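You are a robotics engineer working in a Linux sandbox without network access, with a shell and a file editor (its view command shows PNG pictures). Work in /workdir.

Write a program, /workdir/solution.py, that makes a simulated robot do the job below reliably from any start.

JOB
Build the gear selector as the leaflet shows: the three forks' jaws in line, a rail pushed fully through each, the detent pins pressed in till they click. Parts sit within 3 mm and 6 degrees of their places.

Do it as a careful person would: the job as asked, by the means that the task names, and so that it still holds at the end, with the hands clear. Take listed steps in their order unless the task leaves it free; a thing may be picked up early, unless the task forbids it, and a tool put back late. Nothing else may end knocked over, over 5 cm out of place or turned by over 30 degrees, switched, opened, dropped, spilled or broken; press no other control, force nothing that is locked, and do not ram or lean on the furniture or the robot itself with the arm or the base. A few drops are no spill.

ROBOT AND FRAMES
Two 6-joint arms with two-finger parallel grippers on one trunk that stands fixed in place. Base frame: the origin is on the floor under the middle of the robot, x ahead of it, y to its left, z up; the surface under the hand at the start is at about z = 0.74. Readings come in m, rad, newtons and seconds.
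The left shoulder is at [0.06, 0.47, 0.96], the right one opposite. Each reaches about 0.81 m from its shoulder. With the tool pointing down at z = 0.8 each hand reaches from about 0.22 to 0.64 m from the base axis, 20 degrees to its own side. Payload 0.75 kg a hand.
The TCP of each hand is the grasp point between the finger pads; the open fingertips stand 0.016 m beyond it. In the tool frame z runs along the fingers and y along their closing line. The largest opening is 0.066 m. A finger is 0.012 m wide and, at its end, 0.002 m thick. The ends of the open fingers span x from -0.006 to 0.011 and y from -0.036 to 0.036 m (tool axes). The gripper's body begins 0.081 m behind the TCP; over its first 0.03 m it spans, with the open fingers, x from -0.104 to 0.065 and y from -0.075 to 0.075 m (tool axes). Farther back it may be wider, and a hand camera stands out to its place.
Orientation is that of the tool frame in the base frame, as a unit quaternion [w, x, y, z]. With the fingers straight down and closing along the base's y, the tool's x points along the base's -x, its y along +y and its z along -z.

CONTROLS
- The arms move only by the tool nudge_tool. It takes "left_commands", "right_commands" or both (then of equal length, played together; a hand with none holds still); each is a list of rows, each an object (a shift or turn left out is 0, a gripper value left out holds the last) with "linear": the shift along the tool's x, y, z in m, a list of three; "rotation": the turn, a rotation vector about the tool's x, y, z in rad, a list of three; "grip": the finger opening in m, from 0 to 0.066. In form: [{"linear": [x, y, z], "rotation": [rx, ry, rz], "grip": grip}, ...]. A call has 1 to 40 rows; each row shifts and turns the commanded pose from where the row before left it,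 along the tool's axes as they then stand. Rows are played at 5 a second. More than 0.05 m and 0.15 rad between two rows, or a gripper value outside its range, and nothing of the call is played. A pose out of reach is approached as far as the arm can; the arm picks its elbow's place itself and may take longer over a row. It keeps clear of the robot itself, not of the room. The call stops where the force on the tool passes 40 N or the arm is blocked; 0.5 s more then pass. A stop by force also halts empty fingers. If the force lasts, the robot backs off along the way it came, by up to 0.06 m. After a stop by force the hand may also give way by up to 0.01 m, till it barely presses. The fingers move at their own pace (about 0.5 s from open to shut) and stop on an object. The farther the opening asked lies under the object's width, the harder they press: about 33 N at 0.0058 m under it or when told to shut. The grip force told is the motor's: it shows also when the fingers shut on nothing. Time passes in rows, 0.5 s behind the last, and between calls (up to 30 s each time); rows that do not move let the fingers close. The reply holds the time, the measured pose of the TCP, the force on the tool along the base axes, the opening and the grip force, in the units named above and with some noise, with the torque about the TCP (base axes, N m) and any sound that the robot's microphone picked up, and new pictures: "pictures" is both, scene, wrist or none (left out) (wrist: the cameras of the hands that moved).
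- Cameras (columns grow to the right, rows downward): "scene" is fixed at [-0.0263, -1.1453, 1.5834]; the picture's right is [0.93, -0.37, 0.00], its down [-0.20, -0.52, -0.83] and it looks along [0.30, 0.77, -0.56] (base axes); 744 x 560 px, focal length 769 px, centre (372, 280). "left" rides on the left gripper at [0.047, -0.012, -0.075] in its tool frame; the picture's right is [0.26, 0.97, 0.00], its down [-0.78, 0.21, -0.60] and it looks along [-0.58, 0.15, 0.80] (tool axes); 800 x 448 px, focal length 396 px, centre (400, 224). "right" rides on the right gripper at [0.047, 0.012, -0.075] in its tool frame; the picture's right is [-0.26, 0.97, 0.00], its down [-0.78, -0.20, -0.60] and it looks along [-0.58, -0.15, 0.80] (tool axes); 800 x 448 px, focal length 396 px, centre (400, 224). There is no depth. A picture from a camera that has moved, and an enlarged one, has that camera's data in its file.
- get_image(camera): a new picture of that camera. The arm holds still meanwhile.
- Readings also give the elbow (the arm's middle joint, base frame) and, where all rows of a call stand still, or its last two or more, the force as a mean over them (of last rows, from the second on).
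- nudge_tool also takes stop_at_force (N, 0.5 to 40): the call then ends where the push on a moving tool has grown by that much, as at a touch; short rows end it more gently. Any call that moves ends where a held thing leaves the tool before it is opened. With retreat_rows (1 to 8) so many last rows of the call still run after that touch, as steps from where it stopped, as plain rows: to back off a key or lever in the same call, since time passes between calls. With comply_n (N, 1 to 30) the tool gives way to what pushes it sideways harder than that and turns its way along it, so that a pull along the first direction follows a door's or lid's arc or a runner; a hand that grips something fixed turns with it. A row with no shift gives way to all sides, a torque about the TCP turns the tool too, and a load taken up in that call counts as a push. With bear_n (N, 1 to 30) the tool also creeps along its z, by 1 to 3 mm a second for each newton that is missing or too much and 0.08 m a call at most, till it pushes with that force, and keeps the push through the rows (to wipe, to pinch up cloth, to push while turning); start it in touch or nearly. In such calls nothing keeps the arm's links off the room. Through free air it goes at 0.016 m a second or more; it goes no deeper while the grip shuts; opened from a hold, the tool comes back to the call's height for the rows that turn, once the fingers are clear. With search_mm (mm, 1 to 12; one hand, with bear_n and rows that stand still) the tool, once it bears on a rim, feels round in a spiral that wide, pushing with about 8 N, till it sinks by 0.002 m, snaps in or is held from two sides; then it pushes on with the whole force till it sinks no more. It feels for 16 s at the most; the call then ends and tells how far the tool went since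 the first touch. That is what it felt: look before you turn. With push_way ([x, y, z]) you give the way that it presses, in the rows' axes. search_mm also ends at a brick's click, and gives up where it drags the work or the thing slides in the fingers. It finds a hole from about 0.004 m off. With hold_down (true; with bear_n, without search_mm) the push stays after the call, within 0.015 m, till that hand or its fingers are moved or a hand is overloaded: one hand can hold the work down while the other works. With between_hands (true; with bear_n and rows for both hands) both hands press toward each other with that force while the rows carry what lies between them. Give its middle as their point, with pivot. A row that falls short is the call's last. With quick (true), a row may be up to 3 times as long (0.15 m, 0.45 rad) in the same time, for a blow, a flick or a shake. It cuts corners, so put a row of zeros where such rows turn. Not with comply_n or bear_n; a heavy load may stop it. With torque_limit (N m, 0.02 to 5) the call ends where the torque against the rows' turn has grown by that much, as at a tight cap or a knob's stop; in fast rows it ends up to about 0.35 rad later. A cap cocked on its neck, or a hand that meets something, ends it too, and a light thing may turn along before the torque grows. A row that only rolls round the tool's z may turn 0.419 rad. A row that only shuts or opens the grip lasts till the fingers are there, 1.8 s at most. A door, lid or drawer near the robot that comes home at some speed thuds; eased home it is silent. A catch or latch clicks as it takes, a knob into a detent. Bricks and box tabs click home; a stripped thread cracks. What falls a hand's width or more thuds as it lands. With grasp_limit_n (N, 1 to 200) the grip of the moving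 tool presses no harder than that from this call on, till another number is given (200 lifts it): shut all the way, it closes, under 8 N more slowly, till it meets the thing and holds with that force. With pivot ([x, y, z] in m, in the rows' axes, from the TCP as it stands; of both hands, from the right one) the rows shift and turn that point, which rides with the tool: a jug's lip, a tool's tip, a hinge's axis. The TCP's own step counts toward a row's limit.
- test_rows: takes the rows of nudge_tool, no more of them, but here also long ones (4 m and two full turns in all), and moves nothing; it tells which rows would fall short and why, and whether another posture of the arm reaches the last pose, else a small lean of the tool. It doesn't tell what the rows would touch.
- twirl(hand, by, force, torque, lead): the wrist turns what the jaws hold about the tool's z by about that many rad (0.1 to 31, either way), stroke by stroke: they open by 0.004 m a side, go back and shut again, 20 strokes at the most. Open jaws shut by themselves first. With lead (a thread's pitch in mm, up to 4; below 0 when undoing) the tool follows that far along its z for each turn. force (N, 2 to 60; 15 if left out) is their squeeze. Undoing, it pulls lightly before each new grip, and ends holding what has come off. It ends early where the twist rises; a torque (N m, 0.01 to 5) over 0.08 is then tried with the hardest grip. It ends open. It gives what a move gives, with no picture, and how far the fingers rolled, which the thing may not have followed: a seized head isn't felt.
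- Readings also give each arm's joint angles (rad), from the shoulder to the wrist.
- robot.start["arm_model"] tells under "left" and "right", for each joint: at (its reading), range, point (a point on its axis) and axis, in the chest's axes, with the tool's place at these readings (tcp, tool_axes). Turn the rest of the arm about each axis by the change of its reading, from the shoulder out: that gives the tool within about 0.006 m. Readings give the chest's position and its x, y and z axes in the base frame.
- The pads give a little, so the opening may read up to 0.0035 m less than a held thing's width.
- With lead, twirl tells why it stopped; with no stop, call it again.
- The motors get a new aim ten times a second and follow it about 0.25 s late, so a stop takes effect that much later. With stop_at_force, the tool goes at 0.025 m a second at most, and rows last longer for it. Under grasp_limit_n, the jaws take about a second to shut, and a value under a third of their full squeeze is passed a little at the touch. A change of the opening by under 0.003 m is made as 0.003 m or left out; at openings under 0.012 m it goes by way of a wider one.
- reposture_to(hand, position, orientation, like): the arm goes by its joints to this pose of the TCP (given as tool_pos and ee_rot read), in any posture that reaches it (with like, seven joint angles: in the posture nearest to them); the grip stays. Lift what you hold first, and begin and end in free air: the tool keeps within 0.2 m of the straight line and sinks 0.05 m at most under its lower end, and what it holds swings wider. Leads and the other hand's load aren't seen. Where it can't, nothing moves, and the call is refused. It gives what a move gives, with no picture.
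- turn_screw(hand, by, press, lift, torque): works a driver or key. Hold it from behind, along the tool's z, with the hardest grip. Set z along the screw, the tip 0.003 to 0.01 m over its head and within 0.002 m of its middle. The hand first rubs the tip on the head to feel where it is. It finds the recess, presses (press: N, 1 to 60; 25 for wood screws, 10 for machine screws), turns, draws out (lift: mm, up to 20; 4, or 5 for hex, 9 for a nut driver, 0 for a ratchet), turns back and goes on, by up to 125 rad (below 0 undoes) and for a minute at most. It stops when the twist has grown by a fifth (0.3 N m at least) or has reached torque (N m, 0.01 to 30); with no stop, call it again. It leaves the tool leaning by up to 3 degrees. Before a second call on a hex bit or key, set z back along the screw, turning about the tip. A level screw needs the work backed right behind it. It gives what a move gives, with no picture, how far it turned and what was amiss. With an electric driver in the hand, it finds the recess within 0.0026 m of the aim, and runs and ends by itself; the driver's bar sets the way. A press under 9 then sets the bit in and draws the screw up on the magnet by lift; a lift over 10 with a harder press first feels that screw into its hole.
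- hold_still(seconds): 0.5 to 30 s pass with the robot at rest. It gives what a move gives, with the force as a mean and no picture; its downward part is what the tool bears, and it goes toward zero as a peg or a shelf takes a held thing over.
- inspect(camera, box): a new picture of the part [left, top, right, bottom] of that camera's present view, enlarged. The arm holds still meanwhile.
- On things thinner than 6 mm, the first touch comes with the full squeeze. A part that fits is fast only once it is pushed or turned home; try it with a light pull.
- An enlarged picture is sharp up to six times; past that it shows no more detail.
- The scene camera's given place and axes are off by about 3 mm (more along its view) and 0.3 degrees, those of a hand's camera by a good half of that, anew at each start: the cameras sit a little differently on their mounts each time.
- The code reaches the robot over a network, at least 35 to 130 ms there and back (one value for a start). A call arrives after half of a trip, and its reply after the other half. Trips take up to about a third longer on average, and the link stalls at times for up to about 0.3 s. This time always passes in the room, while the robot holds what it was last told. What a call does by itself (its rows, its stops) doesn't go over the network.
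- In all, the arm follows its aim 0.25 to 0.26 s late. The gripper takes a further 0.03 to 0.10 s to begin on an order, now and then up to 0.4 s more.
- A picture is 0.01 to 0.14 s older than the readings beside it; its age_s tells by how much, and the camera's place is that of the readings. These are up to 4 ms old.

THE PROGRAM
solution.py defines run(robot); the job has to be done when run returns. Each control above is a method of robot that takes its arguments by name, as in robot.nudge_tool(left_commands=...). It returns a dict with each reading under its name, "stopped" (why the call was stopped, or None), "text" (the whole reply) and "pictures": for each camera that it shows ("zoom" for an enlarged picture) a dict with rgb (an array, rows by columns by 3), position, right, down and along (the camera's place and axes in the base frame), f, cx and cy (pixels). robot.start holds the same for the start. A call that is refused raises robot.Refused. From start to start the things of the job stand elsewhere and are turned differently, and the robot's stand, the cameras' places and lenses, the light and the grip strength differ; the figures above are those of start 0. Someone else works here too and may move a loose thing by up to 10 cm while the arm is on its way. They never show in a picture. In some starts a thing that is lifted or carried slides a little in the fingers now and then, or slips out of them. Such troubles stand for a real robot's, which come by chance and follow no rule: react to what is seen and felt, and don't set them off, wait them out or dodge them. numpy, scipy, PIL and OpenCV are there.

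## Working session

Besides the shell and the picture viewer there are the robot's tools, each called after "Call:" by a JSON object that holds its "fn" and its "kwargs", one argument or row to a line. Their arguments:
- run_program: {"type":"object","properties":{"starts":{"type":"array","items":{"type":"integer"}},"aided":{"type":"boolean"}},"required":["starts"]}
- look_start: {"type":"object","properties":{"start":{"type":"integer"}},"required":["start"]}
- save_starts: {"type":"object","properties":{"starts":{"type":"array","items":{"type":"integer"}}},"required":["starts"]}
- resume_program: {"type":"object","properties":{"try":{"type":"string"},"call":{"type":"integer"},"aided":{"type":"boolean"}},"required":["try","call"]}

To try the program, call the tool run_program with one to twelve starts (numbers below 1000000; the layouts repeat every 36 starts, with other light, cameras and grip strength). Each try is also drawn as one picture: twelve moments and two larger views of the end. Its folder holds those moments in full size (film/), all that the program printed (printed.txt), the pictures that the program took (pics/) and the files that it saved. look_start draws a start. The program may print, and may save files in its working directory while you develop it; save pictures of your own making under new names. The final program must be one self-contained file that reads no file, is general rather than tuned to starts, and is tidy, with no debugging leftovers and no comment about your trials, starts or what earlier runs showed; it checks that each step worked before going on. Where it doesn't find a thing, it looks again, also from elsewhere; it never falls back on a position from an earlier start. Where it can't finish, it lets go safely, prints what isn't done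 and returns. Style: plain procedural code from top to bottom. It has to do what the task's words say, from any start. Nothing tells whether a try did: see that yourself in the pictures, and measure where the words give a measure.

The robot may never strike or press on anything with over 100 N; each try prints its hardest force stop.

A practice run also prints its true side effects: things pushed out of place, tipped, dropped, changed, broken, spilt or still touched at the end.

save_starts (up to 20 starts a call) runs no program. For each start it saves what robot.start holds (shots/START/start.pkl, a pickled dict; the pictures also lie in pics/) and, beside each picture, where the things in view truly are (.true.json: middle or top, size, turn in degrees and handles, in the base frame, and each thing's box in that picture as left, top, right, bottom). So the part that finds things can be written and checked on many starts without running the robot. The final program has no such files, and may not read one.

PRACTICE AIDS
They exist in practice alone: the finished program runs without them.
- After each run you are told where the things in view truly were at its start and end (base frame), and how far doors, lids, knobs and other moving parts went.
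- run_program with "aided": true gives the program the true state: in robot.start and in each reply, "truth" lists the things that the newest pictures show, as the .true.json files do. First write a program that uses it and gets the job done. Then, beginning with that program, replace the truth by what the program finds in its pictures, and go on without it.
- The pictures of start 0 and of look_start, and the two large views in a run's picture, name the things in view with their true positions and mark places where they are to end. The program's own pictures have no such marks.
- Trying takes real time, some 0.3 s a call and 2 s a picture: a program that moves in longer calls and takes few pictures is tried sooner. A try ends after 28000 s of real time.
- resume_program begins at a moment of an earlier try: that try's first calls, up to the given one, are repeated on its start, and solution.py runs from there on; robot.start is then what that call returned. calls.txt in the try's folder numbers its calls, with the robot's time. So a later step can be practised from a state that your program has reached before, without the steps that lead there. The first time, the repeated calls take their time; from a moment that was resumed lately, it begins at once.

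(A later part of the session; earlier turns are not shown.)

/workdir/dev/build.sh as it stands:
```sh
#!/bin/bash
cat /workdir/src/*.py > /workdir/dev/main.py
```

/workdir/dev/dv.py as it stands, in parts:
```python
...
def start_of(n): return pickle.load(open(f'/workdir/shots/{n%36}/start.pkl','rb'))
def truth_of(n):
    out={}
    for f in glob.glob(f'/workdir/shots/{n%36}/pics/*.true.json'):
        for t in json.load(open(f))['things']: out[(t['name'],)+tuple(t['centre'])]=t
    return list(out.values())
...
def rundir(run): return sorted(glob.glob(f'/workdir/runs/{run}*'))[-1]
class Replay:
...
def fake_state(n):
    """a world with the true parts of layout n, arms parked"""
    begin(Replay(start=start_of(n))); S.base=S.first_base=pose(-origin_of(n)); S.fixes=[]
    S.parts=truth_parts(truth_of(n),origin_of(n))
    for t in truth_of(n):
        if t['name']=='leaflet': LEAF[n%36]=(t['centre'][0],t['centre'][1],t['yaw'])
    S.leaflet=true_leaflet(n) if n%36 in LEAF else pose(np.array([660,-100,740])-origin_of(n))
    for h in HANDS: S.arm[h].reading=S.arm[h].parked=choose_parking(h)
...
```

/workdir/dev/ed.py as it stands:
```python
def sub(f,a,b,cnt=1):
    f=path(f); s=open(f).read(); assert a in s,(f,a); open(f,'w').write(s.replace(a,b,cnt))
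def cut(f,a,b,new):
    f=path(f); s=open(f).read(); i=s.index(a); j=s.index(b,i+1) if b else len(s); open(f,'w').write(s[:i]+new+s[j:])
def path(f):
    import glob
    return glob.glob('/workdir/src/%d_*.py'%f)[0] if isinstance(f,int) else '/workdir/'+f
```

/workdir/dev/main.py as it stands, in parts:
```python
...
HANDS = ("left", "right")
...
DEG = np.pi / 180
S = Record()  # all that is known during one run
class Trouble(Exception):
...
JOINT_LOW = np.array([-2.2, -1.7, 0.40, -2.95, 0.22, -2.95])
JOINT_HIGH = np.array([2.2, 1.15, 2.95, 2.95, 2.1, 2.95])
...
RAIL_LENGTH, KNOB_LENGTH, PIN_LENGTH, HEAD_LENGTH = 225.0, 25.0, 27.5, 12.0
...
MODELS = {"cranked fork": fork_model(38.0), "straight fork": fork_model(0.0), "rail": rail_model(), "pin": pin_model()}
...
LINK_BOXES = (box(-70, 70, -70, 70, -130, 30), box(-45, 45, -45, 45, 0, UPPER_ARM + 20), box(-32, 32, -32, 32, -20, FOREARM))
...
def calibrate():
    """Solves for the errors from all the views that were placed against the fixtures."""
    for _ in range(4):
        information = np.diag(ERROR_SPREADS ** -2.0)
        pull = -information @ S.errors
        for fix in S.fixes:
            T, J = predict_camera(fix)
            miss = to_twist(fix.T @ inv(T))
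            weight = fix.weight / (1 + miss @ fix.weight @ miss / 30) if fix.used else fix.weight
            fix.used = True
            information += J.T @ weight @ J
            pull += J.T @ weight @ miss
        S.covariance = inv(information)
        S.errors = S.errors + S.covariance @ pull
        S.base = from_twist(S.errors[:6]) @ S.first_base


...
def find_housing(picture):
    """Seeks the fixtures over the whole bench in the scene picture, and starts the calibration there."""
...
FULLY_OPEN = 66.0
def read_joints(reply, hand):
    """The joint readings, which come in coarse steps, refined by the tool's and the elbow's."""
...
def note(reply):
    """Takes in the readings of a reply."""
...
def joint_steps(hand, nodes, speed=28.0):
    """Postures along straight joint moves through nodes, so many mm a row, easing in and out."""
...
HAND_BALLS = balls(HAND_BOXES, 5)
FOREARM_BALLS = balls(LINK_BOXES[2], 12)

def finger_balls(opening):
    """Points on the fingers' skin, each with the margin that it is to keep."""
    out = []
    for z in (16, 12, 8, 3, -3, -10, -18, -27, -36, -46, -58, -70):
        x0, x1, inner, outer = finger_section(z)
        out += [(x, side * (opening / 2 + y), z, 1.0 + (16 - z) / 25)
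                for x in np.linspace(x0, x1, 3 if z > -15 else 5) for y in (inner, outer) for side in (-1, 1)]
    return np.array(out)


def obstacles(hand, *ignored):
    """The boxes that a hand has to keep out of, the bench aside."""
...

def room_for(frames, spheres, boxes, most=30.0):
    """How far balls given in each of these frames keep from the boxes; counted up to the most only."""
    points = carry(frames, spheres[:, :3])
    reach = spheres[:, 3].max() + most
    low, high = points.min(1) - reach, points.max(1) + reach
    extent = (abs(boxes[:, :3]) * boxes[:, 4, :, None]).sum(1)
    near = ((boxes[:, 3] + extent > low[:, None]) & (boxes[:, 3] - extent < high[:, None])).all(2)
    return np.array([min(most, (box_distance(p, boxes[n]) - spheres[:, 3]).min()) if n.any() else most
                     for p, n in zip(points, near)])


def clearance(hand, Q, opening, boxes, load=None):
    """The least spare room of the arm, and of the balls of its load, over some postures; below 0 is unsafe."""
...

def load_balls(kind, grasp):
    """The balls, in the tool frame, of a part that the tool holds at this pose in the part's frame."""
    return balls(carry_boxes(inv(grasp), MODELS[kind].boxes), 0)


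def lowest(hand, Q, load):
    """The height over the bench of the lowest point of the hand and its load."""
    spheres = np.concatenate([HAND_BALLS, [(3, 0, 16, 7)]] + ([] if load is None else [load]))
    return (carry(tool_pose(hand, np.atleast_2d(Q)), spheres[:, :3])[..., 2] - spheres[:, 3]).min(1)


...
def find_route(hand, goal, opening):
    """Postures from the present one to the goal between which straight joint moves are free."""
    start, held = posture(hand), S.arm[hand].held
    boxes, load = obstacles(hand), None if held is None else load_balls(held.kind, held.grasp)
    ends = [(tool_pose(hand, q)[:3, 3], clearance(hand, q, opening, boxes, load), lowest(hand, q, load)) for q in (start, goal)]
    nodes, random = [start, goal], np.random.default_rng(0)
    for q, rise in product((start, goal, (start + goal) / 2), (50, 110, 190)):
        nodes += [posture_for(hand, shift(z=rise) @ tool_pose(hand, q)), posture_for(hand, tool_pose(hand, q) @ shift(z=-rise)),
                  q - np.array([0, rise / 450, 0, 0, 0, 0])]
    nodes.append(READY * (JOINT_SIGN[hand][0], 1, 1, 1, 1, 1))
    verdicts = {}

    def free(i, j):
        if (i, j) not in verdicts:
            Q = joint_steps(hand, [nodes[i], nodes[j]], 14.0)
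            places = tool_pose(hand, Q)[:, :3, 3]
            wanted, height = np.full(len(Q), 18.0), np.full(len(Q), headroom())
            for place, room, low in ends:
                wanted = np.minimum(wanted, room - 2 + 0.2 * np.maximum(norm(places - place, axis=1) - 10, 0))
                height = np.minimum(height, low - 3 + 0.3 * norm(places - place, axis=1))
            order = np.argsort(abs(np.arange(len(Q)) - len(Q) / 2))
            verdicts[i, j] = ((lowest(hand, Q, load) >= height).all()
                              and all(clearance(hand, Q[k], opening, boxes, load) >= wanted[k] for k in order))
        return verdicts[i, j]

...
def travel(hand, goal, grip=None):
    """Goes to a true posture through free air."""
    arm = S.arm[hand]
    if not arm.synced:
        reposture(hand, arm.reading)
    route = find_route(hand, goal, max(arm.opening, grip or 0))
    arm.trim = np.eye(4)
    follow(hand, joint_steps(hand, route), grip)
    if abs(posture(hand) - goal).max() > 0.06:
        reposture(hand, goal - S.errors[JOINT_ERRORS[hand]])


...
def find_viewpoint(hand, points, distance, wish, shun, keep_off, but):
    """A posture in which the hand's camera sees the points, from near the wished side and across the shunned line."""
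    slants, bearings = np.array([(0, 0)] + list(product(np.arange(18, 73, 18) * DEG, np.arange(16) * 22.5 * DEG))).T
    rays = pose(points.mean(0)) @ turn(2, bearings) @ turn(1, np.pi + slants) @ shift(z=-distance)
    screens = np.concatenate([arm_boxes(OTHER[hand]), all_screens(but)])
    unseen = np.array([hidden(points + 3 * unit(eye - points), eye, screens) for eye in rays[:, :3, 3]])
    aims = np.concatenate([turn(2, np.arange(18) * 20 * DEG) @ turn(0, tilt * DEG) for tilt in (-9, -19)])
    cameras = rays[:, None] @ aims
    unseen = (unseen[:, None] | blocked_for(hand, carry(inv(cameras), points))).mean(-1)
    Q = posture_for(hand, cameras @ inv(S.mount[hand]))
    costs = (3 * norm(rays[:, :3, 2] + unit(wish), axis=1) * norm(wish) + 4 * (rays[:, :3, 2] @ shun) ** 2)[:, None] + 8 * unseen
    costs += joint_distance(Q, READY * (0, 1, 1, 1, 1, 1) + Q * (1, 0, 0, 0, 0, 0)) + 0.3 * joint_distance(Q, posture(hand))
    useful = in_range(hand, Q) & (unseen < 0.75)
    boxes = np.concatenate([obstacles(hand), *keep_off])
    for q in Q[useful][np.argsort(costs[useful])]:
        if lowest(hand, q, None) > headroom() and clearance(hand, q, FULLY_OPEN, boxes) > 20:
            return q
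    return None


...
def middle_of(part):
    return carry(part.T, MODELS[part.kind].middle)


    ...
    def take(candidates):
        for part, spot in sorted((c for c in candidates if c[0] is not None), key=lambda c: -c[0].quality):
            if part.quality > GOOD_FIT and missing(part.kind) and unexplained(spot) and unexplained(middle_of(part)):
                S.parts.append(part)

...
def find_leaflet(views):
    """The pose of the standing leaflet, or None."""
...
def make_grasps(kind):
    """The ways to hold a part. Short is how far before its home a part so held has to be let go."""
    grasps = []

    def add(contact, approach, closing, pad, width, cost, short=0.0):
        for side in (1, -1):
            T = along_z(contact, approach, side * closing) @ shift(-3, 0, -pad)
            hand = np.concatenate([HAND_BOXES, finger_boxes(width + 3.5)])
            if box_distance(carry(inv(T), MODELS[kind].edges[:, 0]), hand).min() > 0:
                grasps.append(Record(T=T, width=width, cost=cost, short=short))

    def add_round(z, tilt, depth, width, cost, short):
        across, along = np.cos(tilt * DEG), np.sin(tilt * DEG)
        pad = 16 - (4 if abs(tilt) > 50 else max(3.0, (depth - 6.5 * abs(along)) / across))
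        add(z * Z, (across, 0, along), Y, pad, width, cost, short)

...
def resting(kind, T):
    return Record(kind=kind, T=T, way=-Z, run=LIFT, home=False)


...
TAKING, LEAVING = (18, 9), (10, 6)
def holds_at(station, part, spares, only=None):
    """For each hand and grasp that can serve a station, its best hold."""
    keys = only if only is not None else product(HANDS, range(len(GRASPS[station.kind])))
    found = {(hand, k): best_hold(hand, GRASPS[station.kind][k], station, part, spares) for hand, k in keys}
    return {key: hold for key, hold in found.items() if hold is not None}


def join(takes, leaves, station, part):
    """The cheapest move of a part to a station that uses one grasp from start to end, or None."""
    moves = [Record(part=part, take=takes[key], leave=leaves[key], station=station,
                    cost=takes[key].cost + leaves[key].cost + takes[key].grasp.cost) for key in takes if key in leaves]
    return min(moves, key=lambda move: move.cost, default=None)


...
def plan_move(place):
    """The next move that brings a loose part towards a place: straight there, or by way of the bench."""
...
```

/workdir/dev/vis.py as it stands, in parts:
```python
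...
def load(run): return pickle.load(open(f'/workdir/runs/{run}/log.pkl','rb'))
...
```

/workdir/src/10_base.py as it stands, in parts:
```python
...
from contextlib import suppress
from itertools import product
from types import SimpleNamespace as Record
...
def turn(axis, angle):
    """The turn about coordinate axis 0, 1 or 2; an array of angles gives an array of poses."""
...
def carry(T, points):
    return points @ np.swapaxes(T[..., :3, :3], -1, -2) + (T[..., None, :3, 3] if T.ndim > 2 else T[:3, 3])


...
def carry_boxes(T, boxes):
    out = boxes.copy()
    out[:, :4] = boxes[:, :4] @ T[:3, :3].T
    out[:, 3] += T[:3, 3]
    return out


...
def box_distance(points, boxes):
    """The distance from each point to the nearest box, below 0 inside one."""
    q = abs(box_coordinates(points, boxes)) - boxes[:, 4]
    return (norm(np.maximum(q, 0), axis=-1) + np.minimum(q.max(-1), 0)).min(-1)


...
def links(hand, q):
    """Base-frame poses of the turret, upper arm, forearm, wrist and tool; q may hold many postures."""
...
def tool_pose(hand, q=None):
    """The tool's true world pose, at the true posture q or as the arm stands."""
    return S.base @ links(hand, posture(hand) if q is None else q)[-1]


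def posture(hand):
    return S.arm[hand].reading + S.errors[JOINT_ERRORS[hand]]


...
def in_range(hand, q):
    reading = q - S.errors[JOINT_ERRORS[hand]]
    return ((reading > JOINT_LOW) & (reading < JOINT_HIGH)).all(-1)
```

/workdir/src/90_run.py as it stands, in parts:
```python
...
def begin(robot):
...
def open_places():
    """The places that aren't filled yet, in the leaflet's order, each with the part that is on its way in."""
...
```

View /workdir/tmp/a.png

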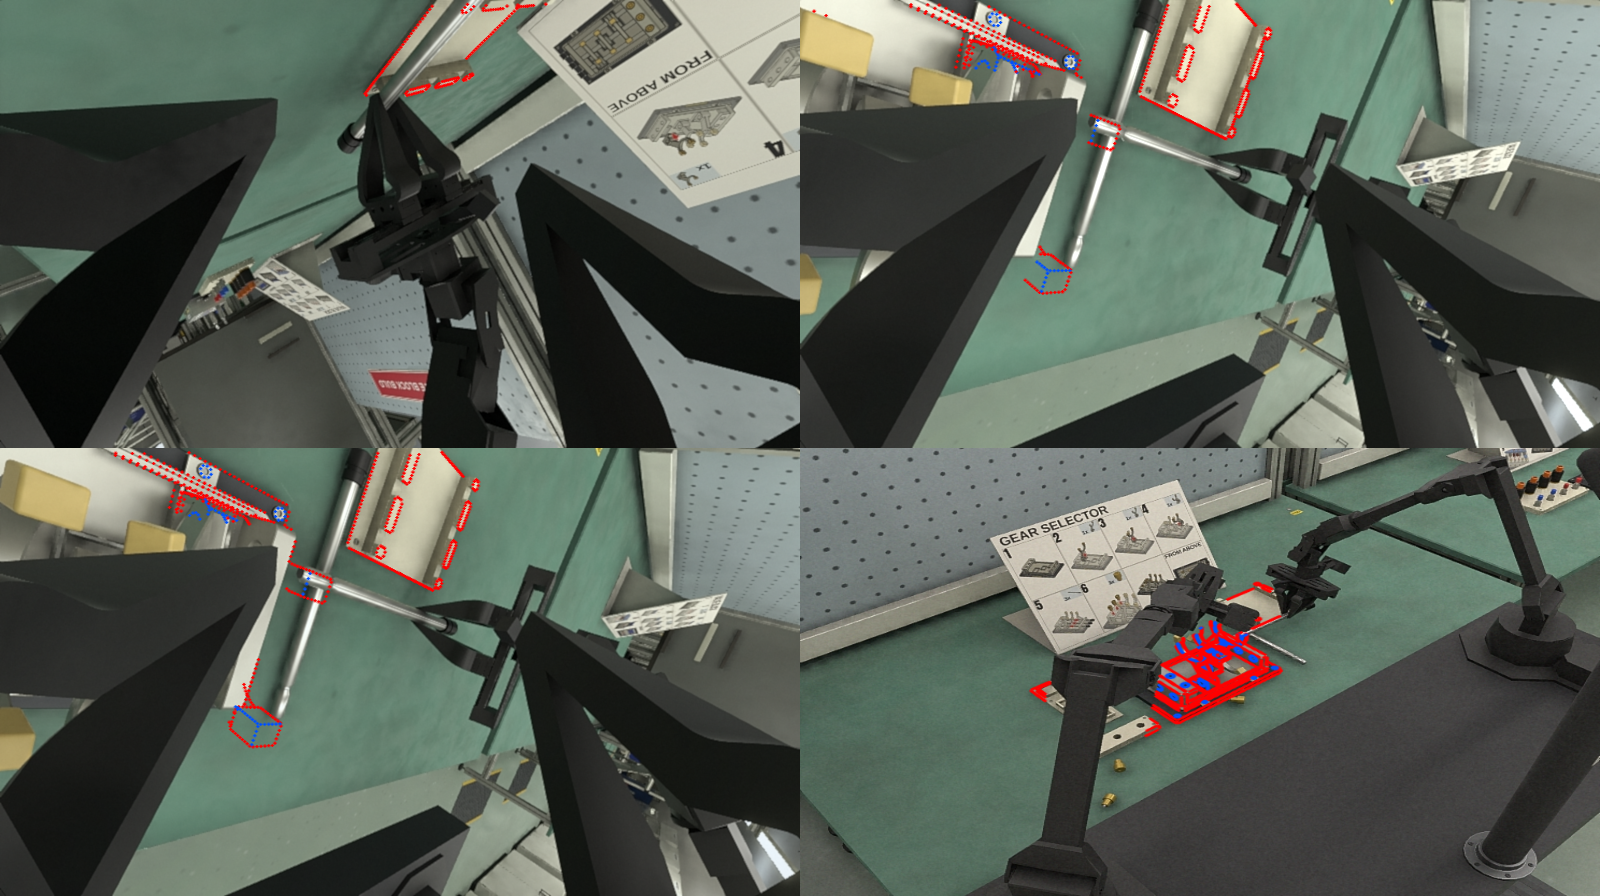

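```bash
cd /workdir; export OMP_NUM_THREADS=1 OPENBLAS_NUM_THREADS=1; cat > dev/t40.py <<'E'
from dv import *
S.__dict__.update(pickle.load(open(rundir('022_start5')+'/snap431.pkl','rb')))
d=pickle.load(open(rundir('022_start5')+'/rec.pkl','rb')); ims=[]
forks=[p for p in S.parts if 'fork' in p.kind]
fb=np.concatenate([carry_boxes(p.T,MODELS[p.kind].boxes) for p in forks])
goal=read_joints(d['calls'][409][2],'left')+S.errors[6:12]
note(d['calls'][404][2]); start=posture('left')
print(len(find_route('left',goal,66)))
for q in joint_steps('left',[start,goal],14):
    T=tool_pose('left',q); print(q.round(2),T[:3,3].round(),[int(room_for(F[None],b,fb,99)[0]) for F,b in((T,HAND_BALLS),(T,finger_balls(66)))],clearance('left',q,66,obstacles('left')).__round__(),carry(T,np.array([[3,35,16],[3,-35,16.]])).round().tolist())
E
python dev/t40.py | sed -n '1p;14,34p'
```

```text
2
[-1.27  1.03  0.75  0.72  0.71  0.16] [ -64. -119.  130.] [48, 41] 30 [[-28.0, -126.0, 143.0], [-78.0, -123.0, 94.0]]
[-1.26  1.02  0.76  0.7   0.7   0.2 ] [ -61. -117.  131.] [47, 41] 30 [[-26.0, -125.0, 145.0], [-75.0, -120.0, 95.0]]
[-1.25  1.02  0.77  0.68  0.7   0.25] [ -58. -115.  132.] [45, 42] 30 [[-23.0, -124.0, 146.0], [-72.0, -117.0, 97.0]]
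[-1.24  1.01  0.78  0.66  0.69  0.3 ] [ -56. -113.  134.] [44, 42] 30 [[-21.0, -122.0, 147.0], [-69.0, -114.0, 98.0]]
[-1.23  1.    0.79  0.64  0.68  0.34] [ -53. -111.  135.] [43, 40] 30 [[-18.0, -121.0, 149.0], [-67.0, -111.0, 99.0]]
[-1.23  0.99  0.8   0.62  0.68  0.39] [ -50. -109.  137.] [41, 35] 30 [[-16.0, -120.0, 150.0], [-64.0, -108.0, 101.0]]
[-1.22  0.98  0.81  0.6   0.67  0.44] [ -48. -106.  138.] [40, 31] 30 [[-14.0, -119.0, 152.0], [-61.0, -105.0, 102.0]]
[-1.21  0.97  0.82  0.59  0.66  0.48] [ -45. -104.  140.] [39, 27] 27 [[-12.0, -118.0, 154.0], [-58.0, -102.0, 104.0]]
[-1.2   0.96  0.83  0.57  0.66  0.53] [ -43. -102.  142.] [38, 22] 23 [[-9.0, -116.0, 155.0], [-55.0, -99.0, 105.0]]
[-1.19  0.95  0.84  0.55  0.65  0.57] [ -40. -100.  143.] [39, 18] 18 [[-7.0, -115.0, 157.0], [-52.0, -96.0, 107.0]]
[-1.19  0.94  0.85  0.53  0.65  0.62] [-38. -98. 145.] [39, 14] 14 [[-5.0, -114.0, 159.0], [-49.0, -93.0, 109.0]]
[-1.18  0.93  0.86  0.51  0.64  0.67] [-35. -95. 147.] [41, 9] 10 [[-3.0, -112.0, 161.0], [-47.0, -90.0, 111.0]]
[-1.17  0.92  0.87  0.49  0.63  0.71] [-32. -93. 149.] [42, 5] 6 [[-1.0, -111.0, 163.0], [-44.0, -87.0, 112.0]]
[-1.16  0.91  0.88  0.47  0.63  0.76] [-30. -91. 151.] [44, 2] 2 [[1.0, -109.0, 165.0], [-41.0, -84.0, 114.0]]
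[-1.15  0.9   0.89  0.45  0.62  0.8 ] [-27. -88. 153.] [47, -1] -1 [[3.0, -108.0, 167.0], [-38.0, -81.0, 116.0]]
[-1.14  0.89  0.9   0.43  0.61  0.85] [-25. -86. 155.] [49, -3] -3 [[5.0, -106.0, 169.0], [-35.0, -78.0, 118.0]]
[-1.14  0.89  0.91  0.41  0.61  0.9 ] [-22. -84. 157.] [49, -5] -6 [[7.0, -105.0, 171.0], [-32.0, -75.0, 120.0]]
[-1.13  0.88  0.92  0.39  0.6   0.94] [-20. -81. 159.] [47, -3] -3 [[9.0, -103.0, 173.0], [-29.0, -72.0, 123.0]]
[-1.12  0.87  0.93  0.37  0.59  0.99] [-18. -79. 161.] [46, -3] -4 [[10.0, -102.0, 175.0], [-26.0, -69.0, 125.0]]
[-1.11  0.86  0.94  0.35  0.59  1.03] [-15. -76. 163.] [44, -1] -1 [[12.0, -100.0, 177.0], [-23.0, -66.0, 127.0]]
[-1.1   0.85  0.95  0.33  0.58  1.08] [-13. -74. 166.] [43, 0] -1 [[14.0, -98.0, 180.0], [-20.0, -63.0, 129.0]]
```

```bash
cd /workdir; export OMP_NUM_THREADS=1 OPENBLAS_NUM_THREADS=1; cat > tmp/e1.py <<'E'
from ed import *
cut(50,'def room_for','def load_balls','''AMPLE = 45.0


def room_for(frames, spheres, boxes):
    """How far balls given in each of these frames keep from the boxes; counted only till it is ample."""
    points = carry(frames, spheres[:, :3])
    reach = spheres[:, 3].max() + AMPLE
    low, high = points.min(1) - reach, points.max(1) + reach
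    extent = (abs(boxes[:, :3]) * boxes[:, 4, :, None]).sum(1)
    near = ((boxes[:, 3] + extent > low[:, None]) & (boxes[:, 3] - extent < high[:, None])).all(2)
    return np.array([min(AMPLE, (box_distance(p, boxes[n]) - spheres[:, 3]).min()) if n.any() else AMPLE
                     for p, n in zip(points, near)])


def clearance(hand, Q, opening, boxes, load=None):
    """The least spare room of the arm, and of the balls of its load, over some postures; below 0 is unsafe."""
    _, upper, fore, _, tool = (S.base @ T for T in links(hand, np.atleast_2d(Q)))
    checks = [(tool, finger_balls(opening)), (tool, HAND_BALLS), (fore, FOREARM_BALLS)] + ([] if load is None else [(tool, load)])
    least = AMPLE
    for frames, spheres in checks:
        least = min(least, room_for(frames, spheres, boxes).min())
        if least < -8:
            return least
    front = np.concatenate([HAND_BALLS[HAND_BALLS[:, 2] > -130]] + ([] if load is None else [load + (0, 0, 0, 12)]))
    for link, own in ((upper, LINK_BOXES[1]), (fore, LINK_BOXES[2])):
        if room_for(inv(link) @ tool, front, own).min() < 0:
            return min(least, -1.0)
    return least


''')
sub(50,'def finger_balls','@cache\ndef finger_balls')
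sub(10,'from itertools','from functools import cache\nfrom itertools')
sub(50,'''    ends = [(tool_pose(hand, q)[:3, 3], clearance(hand, q, opening, boxes, load), lowest(hand, q, load)) for q in (start, goal)]''',
'''    ends = [(tool_pose(hand, q)[:3, 3], max(clearance(hand, q, opening, boxes, load), -5), lowest(hand, q, load)) for q in (start, goal)]''')
sub(50,'np.full(len(Q), 18.0)','np.full(len(Q), margin)')
sub(50,'''    for _ in range(4):
        nodes = nodes[:2] + [q for q in nodes[2:] if clearance(hand, q, opening, boxes, load) > 12]''','''    for margin in (38.0, 28.0, 28.0, 18.0, 18.0, 10.0):
        nodes = nodes[:2] + [q for q in nodes[2:] if in_range(hand, q) and clearance(hand, q, opening, boxes, load) > 12]''')
sub(50,'clearance(hand, q, FULLY_OPEN, boxes) > 20','clearance(hand, q, FULLY_OPEN, boxes) > 32')
sub(50,'route = find_route(hand, goal, max(arm.opening, grip or 0))','route = find_route(hand, goal, round(max(arm.opening, grip or 0)))')
sub(10,'''    return ((reading > JOINT_LOW) & (reading < JOINT_HIGH)).all(-1)''','''    return ((reading > JOINT_LOW + 0.02) & (reading < JOINT_HIGH - 0.02)).all(-1)''')

cut(70,'    def add_round','    else:\n        stem','''    def add_round(z, tilt, depth, width, cost, short, skew=0):
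        across, along = np.cos(tilt * DEG), np.sin(tilt * DEG)
        pad = 16 - (4 if abs(tilt) > 50 else max(3.0, (depth - 6.5 * abs(along)) / across))
        askew = turn(0, skew * DEG)[:3, :3]
        add(z * Z, askew @ (across, 0, along), askew @ Y, pad, width, cost, short)

    if kind == "pin":
        for tilt in (-45, -30, -15, 0, 15, 25, 35, 45, 60, 75, 90):
            add_round(HEAD_LENGTH / 2, tilt, 7.2, 18, 0, 5.0)
        for tilt in range(-45, 46, 15):
            add_round(PIN_LENGTH / 2, tilt, 7.2, PIN_LENGTH, 2.5, np.inf, 90)
            for skew in (-25, 25):
                add_round(HEAD_LENGTH / 2 - 1, tilt, 7.2, 21, 2.5, np.inf, skew)
    elif kind == "rail":
        for tilt in range(-45, 46, 15):
            add_round(10, tilt, 7.0, 18, 3.0, 0.0)
            for z, cost in ((48, 0.8), (70, 0), (95, 0.8), (125, 2.0), (160, 3.0), (180, 4.0)):
                add_round(z, tilt, 5.5, 12, cost, z - 3.0)
''')
sub(70,'"""The ways to hold a part. Short is how far before its home a part so held has to be let go."""',
 '"""The ways to hold a part. Short is how far before its home a part so held has to be let go; with more\n    than 100 mm a grasp serves only to shift the part on the bench.\n    """')
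E
PYTHONPATH=dev python tmp/e1.py; bash dev/build.sh
cat > dev/t43.py <<'E'
# planner only: walks through the job, teleporting parts
from dv import *
for n in map(int,sys.argv[1:]):
    fake_state(n); t0=time.process_time(); out=[]
    for step in range(24):
        todo=open_places()
        if not todo: break
        try: m=M.next_move(todo[0][0]) if hasattr(M,'next_move') else plan_move(todo[0][0])
        except Trouble as e:
            out.append('FAIL %s %s'%(todo[0][0].kind,[(middle_of(p).round().tolist(),len(holds_at(resting(p.kind,p.T),p,TAKING))) for p in S.parts if p.kind==todo[0][0].kind and not p.done])); break
        m.part.T=m.leave.T; m.part.sure=None
        out.append('%s%s%s%.0f'%(m.part.kind[0],m.take.hand[0],'' if m.station.home else '~',m.cost))
    print(n,'cpu %d'%(time.process_time()-t0),' '.join(out),flush=True)
E
(python dev/t43.py $(seq 0 17) > tmp/p0.txt 2>&1 &); timeout 570 python dev/t43.py $(seq 18 35) > tmp/p1.txt 2>&1; cat tmp/p0.txt tmp/p1.txt
```

```text
0 cpu 10 cl2 sl4 cl~5 cr2 rr2 FAIL rail [([95.0, 48.0, 7.0], 4), ([88.0, -190.0, 10.0], 0)]
1 cpu 8 cl2 sl3 cl3 rr2 FAIL rail [([130.0, -270.0, 22.0], 48), ([195.0, -330.0, 7.0], 14)]
2 cpu 12 cl2 sr2 cl~5 cr2 rr3 FAIL rail [([84.0, -138.0, 7.0], 0), ([172.0, -270.0, 22.0], 44)]
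3 cpu 12 cl2 sr2 cl~5 cr2 rr2 FAIL rail [([88.0, -270.0, 22.0], 52), ([172.0, -272.0, 22.0], 52)]
4 cpu 10 cl2 sl3 cl~4 cr2 rr2 FAIL rail [([-16.0, -268.0, 7.0], 0), ([184.0, 10.0, 7.0], 0)]
5 cpu 11 cl2 sl3 cl~4 cr2 rr2 FAIL rail [([25.0, -172.0, 7.0], 0), ([189.0, -52.0, 7.0], 3)]
6 cpu 15 cl2 sl5 cl~4 cr2 rr2 FAIL rail [([88.0, -270.0, 22.0], 54), ([130.0, -270.0, 22.0], 52)]
7 cpu 14 cl2 sr2 cl~4 cr2 rr2 FAIL rail [([36.0, -232.0, 7.0], 0), ([172.0, -270.0, 22.0], 53)]
8 cpu 18 cl2 sr4 cl~4 cr2 rr2 FAIL rail [([88.0, -270.0, 22.0], 56), ([130.0, -270.0, 22.0], 58)]
9 cpu 16 cl2 sl2 cl~4 cr2 rr2 FAIL rail [([88.0, -270.0, 22.0], 54), ([172.0, -270.0, 22.0], 52)]
10 cpu 9 cl2 sl3 FAIL cranked fork [([145.0, 232.0, 62.0], 18)]
11 cpu 17 cl2 sr2 cl~4 cr2 rr2 FAIL rail [([130.0, -270.0, 22.0], 58), ([172.0, -270.0, 22.0], 52)]
12 cpu 12 cl2 sl3 cl3 rr2 FAIL rail [([130.0, -270.0, 22.0], 52), ([172.0, -270.0, 22.0], 45)]
13 cpu 17 cl3 sr2 cr~6 cr2 rr2 FAIL rail [([88.0, -270.0, 22.0], 58), ([40.0, -264.0, 7.0], 0)]
14 cpu 15 cl3 sr2 cl~5 cr2 rr3 FAIL rail [([11.0, -116.0, 18.0], 9), ([172.0, -270.0, 22.0], 58)]
15 cpu 10 cl2 sl2 cl3 rr2 FAIL rail [([130.0, -270.0, 22.0], 52), ([159.0, 18.0, 7.0], 0)]
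16 cpu 17 cl2 sl5 cl~4 cr2 rr2 FAIL rail [([-54.0, -136.0, 16.0], 74), ([171.0, -138.0, 17.0], 55)]
18 cpu 7 cl2 sr2 FAIL cranked fork [([145.0, 232.0, 62.0], 18)]
19 cpu 14 cl2 sl4 cl~4 cr2 rr2 FAIL rail [([130.0, -270.0, 22.0], 58), ([172.0, -270.0, 22.0], 52)]
20 cpu 14 cl2 sl2 cl2 rr2 FAIL rail [([130.0, -270.0, 22.0], 54), ([172.0, -270.0, 22.0], 52)]
21 cpu 14 cl2 sr2 cr3 rr2 FAIL rail [([130.0, -270.0, 22.0], 60), ([172.0, -270.0, 22.0], 60)]
22 cpu 11 cl2 sr2 cl~4 cr2 rr2 FAIL rail [([130.0, -270.0, 22.0], 54), ([208.0, -229.0, 7.0], 5)]
23 cpu 10 cl2 sl2 cl~4 cr2 rr2 FAIL rail [([185.0, -292.0, 10.0], 0), ([101.0, -0.0, 7.0], 4)]
24 cpu 16 cl2 sl2 cl~5 cr2 rr2 FAIL rail [([88.0, -270.0, 22.0], 54), ([130.0, -270.0, 22.0], 52)]
25 cpu 15 cl2 sl5 cl~6 cl4 rr2 FAIL rail [([130.0, -270.0, 22.0], 54), ([172.0, -270.0, 22.0], 50)]
26 cpu 14 cl2 sl3 cl~4 cr2 rr2 FAIL rail [([130.0, -270.0, 22.0], 55), ([139.0, 12.0, 7.0], 1)]
27 cpu 15 cl2 sr2 cl2 rr2 FAIL rail [([130.0, -270.0, 22.0], 54), ([172.0, -270.0, 22.0], 52)]
28 cpu 13 cl2 sl3 cl~5 cr2 rr2 FAIL rail [([130.0, -270.0, 22.0], 54), ([266.0, -284.0, 10.0], 0)]
29 cpu 1 cl3 FAIL straight fork [([279.0, 218.0, 58.0], 0)]
30 cpu 14 cl2 sr4 cl~4 cr2 rr2 FAIL rail [([125.0, 2.0, 7.0], 10), ([130.0, -294.0, 22.0], 67)]
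31 cpu 14 cl2 sl6 cl~4 cr2 rr2 FAIL rail [([130.0, -270.0, 22.0], 58), ([134.0, -42.0, 7.0], 15)]
32 cpu 15 cl2 sl2 cl4 rr2 FAIL rail [([88.0, -270.0, 22.0], 56), ([130.0, -270.0, 22.0], 56)]
33 cpu 13 cl2 sr4 cl~5 cr2 rr2 FAIL rail [([137.0, -32.0, 7.0], 29), ([172.0, -270.0, 22.0], 56)]
34 cpu 13 cl2 sl2 cl2 rr2 FAIL rail [([88.0, -270.0, 22.0], 54), ([197.0, -380.0, 7.0], 57)]
35 cpu 12 cl2 sl2 cl~4 cr2 rr2 FAIL rail [([6.0, -260.0, 9.0], 70), ([159.0, -30.0, 7.0], 0)]
```

```bash
cd /workdir; export OMP_NUM_THREADS=1 OPENBLAS_NUM_THREADS=1; sed -i 's/m.part.T=m.leave.T;/m.part.T=m.station.T if m.station.home else m.leave.T;/' dev/t43.py
cat > dev/plans.sh <<'E'
#!/bin/bash
export OMP_NUM_THREADS=1 OPENBLAS_NUM_THREADS=1; cd /workdir
L=${@:-$(seq 0 35)}; echo $L | tr ' ' '\n' | timeout 575 xargs -P2 -n1 python dev/t43.py 2>&1 | sort -n
E
bash dev/plans.sh
```

```text
0 cpu 34 cl2 sl4 cl~5 cr2 rr2 rr2 rl~9 rr2 pl5 pr6 FAIL pin [([-31.0, -139.0, 9.0], 0)]
1 cpu 49 cl2 sl3 cl3 rr2 rr3 rr~7 rr2 pl6 FAIL pin [([96.0, 94.0, 9.0], 2), ([-12.0, 208.0, 9.0], 14)]
2 cpu 25 cl2 sr2 cl~5 cr2 rr3 rr3 rr7 pl5 pr7 pr6
3 cpu 32 cl2 sr2 cl~5 cr2 rr2 rr3 rr3 pl6 pl6 pr~9 pl5
4 cpu 13 cl2 sl3 cl~4 cr2 rr2 rr2 FAIL rail [([184.0, 10.0, 7.0], 0)]
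5 cpu 34 cl2 sl3 cl~4 cr2 rr2 rr3 rr~8 rr2 pl6 pr9 FAIL pin [([-110.0, 268.0, 9.0], 26)]
6 cpu 32 cl2 sl5 cl~4 cr2 rr2 rr2 rr3 pl5 pl6 pr~8 pr5
7 cpu 25 cl2 sr2 cl~4 cr2 rr2 rr3 rr3 pl8 pl~9 pr6 FAIL pin [([184.0, 119.0, 9.0], 0)]
8 cpu 45 cl2 sr4 cl~4 cr2 rr2 rr2 rr3 pl5 pl11 pr~8 pl5
9 cpu 14 cl2 sl2 cl~4 cr2 rr2 rr2 rr3 FAIL pin [([250.0, 184.0, 9.0], 0), ([71.0, 133.0, 9.0], 0)]
10 cpu 7 cl2 sl3 FAIL cranked fork [([145.0, 232.0, 62.0], 18)]
11 cpu 22 cl2 sr2 cl~4 cr2 rr2 rr2 rr3 pl6 pl6 FAIL pin [([211.0, 198.0, 9.0], 0)]
12 cpu 44 cl2 sl3 cl3 rr2 rr3 rr3 pl6 FAIL pin [([-95.0, 118.0, 9.0], 14), ([-9.0, 143.0, 9.0], 17)]
13 cpu 25 cl3 sr2 cr~6 cr2 rr2 rr3 rr3 pl5 pl5 FAIL pin [([30.0, 169.0, 9.0], 0)]
14 cpu 27 cl3 sr2 cl~5 cr2 rr3 rr3 rr6 pr6 pl10 FAIL pin [([193.0, 318.0, 9.0], 3)]
15 cpu 12 cl2 sl2 cl3 rr2 rr3 FAIL rail [([159.0, 18.0, 7.0], 0)]
16 cpu 28 cl2 sl5 cl~4 cr2 rr2 rr2 rr3 pl5 pl5 pr6
17 cpu 44 cl2 sl4 cl~5 cr2 rr2 rr3 rr3 pr~9 pl5 pl~11 pl5 pr~13 pl5
18 cpu 10 cl2 sr2 FAIL cranked fork [([145.0, 232.0, 62.0], 18)]
19 cpu 47 cl2 sl4 cl~4 cr2 rr2 rr2 rr3 pl6 pl7 pl~7 pl5
20 cpu 52 cl2 sl2 cl2 rr2 rr3 rr3 FAIL pin [([-103.0, -81.0, 9.0], 23), ([165.0, 33.0, 9.0], 15), ([96.0, -70.0, 9.0], 0)]
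21 cpu 67 cl2 sr2 cr3 rr2 rr3 rr3 pl6 pr12 pr~11 pl6
22 cpu 31 cl2 sr2 cl~4 cr2 rr2 rr3 rr7 pl5 pl7 pl~7 pr5
23 cpu 17 cl2 sl2 cl~4 cr2 rr2 rl~9 rr2 FAIL rail [([185.0, -292.0, 10.0], 0)]
24 cpu 33 cl2 sl2 cl~5 cr2 rr2 rr2 rr3 FAIL pin [([-40.0, 143.0, 9.0], 0), ([-127.0, 8.0, 9.0], 58), ([109.0, 82.0, 9.0], 0)]
25 cpu 21 cl2 sl5 cl~6 cl4 rr2 rr3 rr3 pl6 pl7 pl11
26 cpu 36 cl2 sl3 cl~4 cr2 rr2 rr3 rl~16 rr2 pl6 pl~13 pr6 FAIL pin [([-23.0, -132.0, 9.0], 0)]
27 cpu 30 cl2 sr2 cl2 rr2 rr3 rr3 pl5 FAIL pin [([112.0, 39.0, 9.0], 15), ([190.0, -20.0, 9.0], 14)]
28 cpu 12 cl2 sl3 cl~5 cr2 rr2 rr3 FAIL rail [([266.0, -284.0, 10.0], 0)]
29 cpu 1 cl3 FAIL straight fork [([279.0, 218.0, 58.0], 0)]
30 cpu 26 cl2 sr4 cl~4 cr2 rr2 rr2 rr~8 rr2 pl5 pl6 pl~14 pr5
31 cpu 19 cl2 sl6 cl~4 cr2 rr2 rr2 rr6 pl7 pl7 FAIL pin [([142.0, 99.0, 9.0], 0)]
32 cpu 24 cl2 sl2 cl4 rr2 rr3 rr3 pl6 FAIL pin [([38.0, 134.0, 9.0], 14), ([125.0, -32.0, 9.0], 0)]
33 cpu 19 cl2 sr4 cl~5 cr2 rr2 rr3 rr7 pl6 pl7 pl8
34 cpu 29 cl2 sl2 cl2 rr2 rr3 rr3 pl6 pl6 FAIL pin [([-104.0, 169.0, 9.0], 22)]
35 cpu 13 cl2 sl2 cl~4 cr2 rr2 rr2 FAIL rail [([159.0, -30.0, 7.0], 0)]
```

```bash
cd /workdir; export OMP_NUM_THREADS=1 OPENBLAS_NUM_THREADS=1; python - <<'E'
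import sys; sys.path.insert(0,'dev')
from dv import *
m=start_of(0)['arm_model']
for h in HANDS:
    print(h,{k:(type(v)) for k,v in m[h].items()})
    for j in m[h].get('joints',[]): print(j)
E
grep -l "test_rows" dev/*.py; ls runs
```

```text
left {'at': <class 'list'>, 'range': <class 'list'>, 'point': <class 'list'>, 'axis': <class 'list'>, 'slides': <class 'list'>, 'tcp': <class 'list'>, 'tool_axes': <class 'list'>}
right {'at': <class 'list'>, 'range': <class 'list'>, 'point': <class 'list'>, 'axis': <class 'list'>, 'slides': <class 'list'>, 'tcp': <class 'list'>, 'tool_axes': <class 'list'>}
002_start1
004_start1
005_start1
006_start1
006_start10
006_start13
006_start14
006_start2
006_start22
006_start4
006_start8
007_start4
007_start6
008_start4
008_start7
009_start4
010_start4
011_start4
012_start4
013_start4
014_start0
014_start10
014_start14
014_start21
014_start29
014_start8
015_start16
015_start2
016_start4
017_start4
018_start4
019_start16
019_start2
020_start2
021_start2
022_start3
022_start5
023_start5
```

```bash
cd /workdir; export OMP_NUM_THREADS=1 OPENBLAS_NUM_THREADS=1; python - <<'E'
import sys; sys.path.insert(0,'dev')
from dv import *
m=start_of(0)['arm_model']
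for h in HANDS: print(h,m[h]['range'])
E
```

```text
left [[-3.05433, 3.05433], [-1.81514, 1.22173], [0.0, 0.0], [0.03491, 3.10669], [-3.05433, 3.05433], [-1.8326, 2.19911], [-3.05433, 3.05433]]
right [[-3.05433, 3.05433], [-1.81514, 1.22173], [0.0, 0.0], [0.03491, 3.10669], [-3.05433, 3.05433], [-1.8326, 2.19911], [-3.05433, 3.05433]]
```

```bash
cd /workdir; export OMP_NUM_THREADS=1 OPENBLAS_NUM_THREADS=1; cat > dev/t44.py <<'E'
from dv import *
out={}
for n in range(36):
    t=[t for t in truth_of(n) if t['name']=='leaflet']
    begin(Replay(start=start_of(n))); v=find_housing(S.robot.start['pictures']['scene']); L=find_leaflet([v])
    names=[t['name'] for t in truth_of(n)]
    if L is not None:
        B=inv(S.base)@L; out[n]=B; s='%s yaw %.0f'%(B[:3,3].round(),np.degrees(np.arctan2(B[1,0],B[0,0])))
    else: s=None
    print(n,s,[(x['centre'],x['yaw']) for x in t],names.count('detent pin'),names.count('shift rail'),names.count('straight fork'))
pickle.dump(out,open('tmp/leaf.pkl','wb'))
E
python dev/t44.py
```

```text
0 [670. -49. 740.] yaw 7 [] 3 3 1
1 [688.  97. 740.] yaw 2 [] 3 3 1
2 [721.  33. 741.] yaw -9 [] 3 3 1
3 [747. -95. 740.] yaw 5 [] 3 3 1
4 [ 692. -136.  740.] yaw -13 [] 3 3 1
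5 [ 652. -128.  740.] yaw -0 [([0.75, -0.128, 0.873], -90.0)] 3 3 1
6 [652. -71. 740.] yaw -8 [] 3 3 1
7 [ 682. -185.  740.] yaw -1 [] 3 3 1
8 [ 677. -154.  740.] yaw 13 [] 3 3 1
9 [712. -79. 740.] yaw -11 [] 2 3 1
10 [650. -84. 740.] yaw -12 [([0.739, -0.107, 0.873], -102.0)] 3 3 1
11 [ 659. -217.  740.] yaw -6 [] 3 3 1
12 [641. 145. 740.] yaw -8 [([0.735, 0.132, 0.873], -98.0)] 3 3 1
13 [ 646. -171.  740.] yaw 10 [] 3 3 1
14 [ 654. -191.  740.] yaw 1 [] 3 3 1
15 [692.   3. 740.] yaw 4 [] 3 3 1
16 [689. -63. 740.] yaw 1 [] 3 3 1
17 [ 737. -171.  740.] yaw -2 [] 3 3 1
18 [612. -43. 740.] yaw -3 [] 3 3 1
19 [ 627. -132.  740.] yaw -3 [] 3 3 1
20 [655.  38. 740.] yaw -2 [([0.743, 0.036, 0.873], -92.0)] 3 3 1
21 [ 559. -269.  740.] yaw -0 [([0.658, -0.267, 0.873], -91.0)] 3 3 1
22 [698. -41. 740.] yaw 3 [] 3 3 1
23 [690. -34. 740.] yaw -6 [] 3 3 1
24 [669.  23. 740.] yaw 2 [] 3 3 1
25 [ 666. -129.  740.] yaw -1 [] 3 3 1
26 [ 641. -118.  740.] yaw 0 [([0.736, -0.114, 0.873], -89.0)] 3 3 1
27 [621. -55. 740.] yaw -2 [] 3 3 1
28 [677.  55. 740.] yaw 6 [] 3 3 1
29 [ 629. -240.  740.] yaw -2 [([0.727, -0.236, 0.873], -92.0)] 3 3 1
30 [678. -36. 740.] yaw -3 [] 3 3 1
31 [ 678. -167.  740.] yaw -3 [] 3 3 1
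32 [ 584. -133.  740.] yaw 6 [] 3 3 1
33 [643. -72. 740.] yaw -3 [([0.738, -0.076, 0.873], -93.0)] 3 3 1
34 [635.  41. 740.] yaw -3 [([0.73, 0.043, 0.873], -93.0)] 3 3 1
35 [692.  -8. 740.] yaw 10 [] 3 3 1
```

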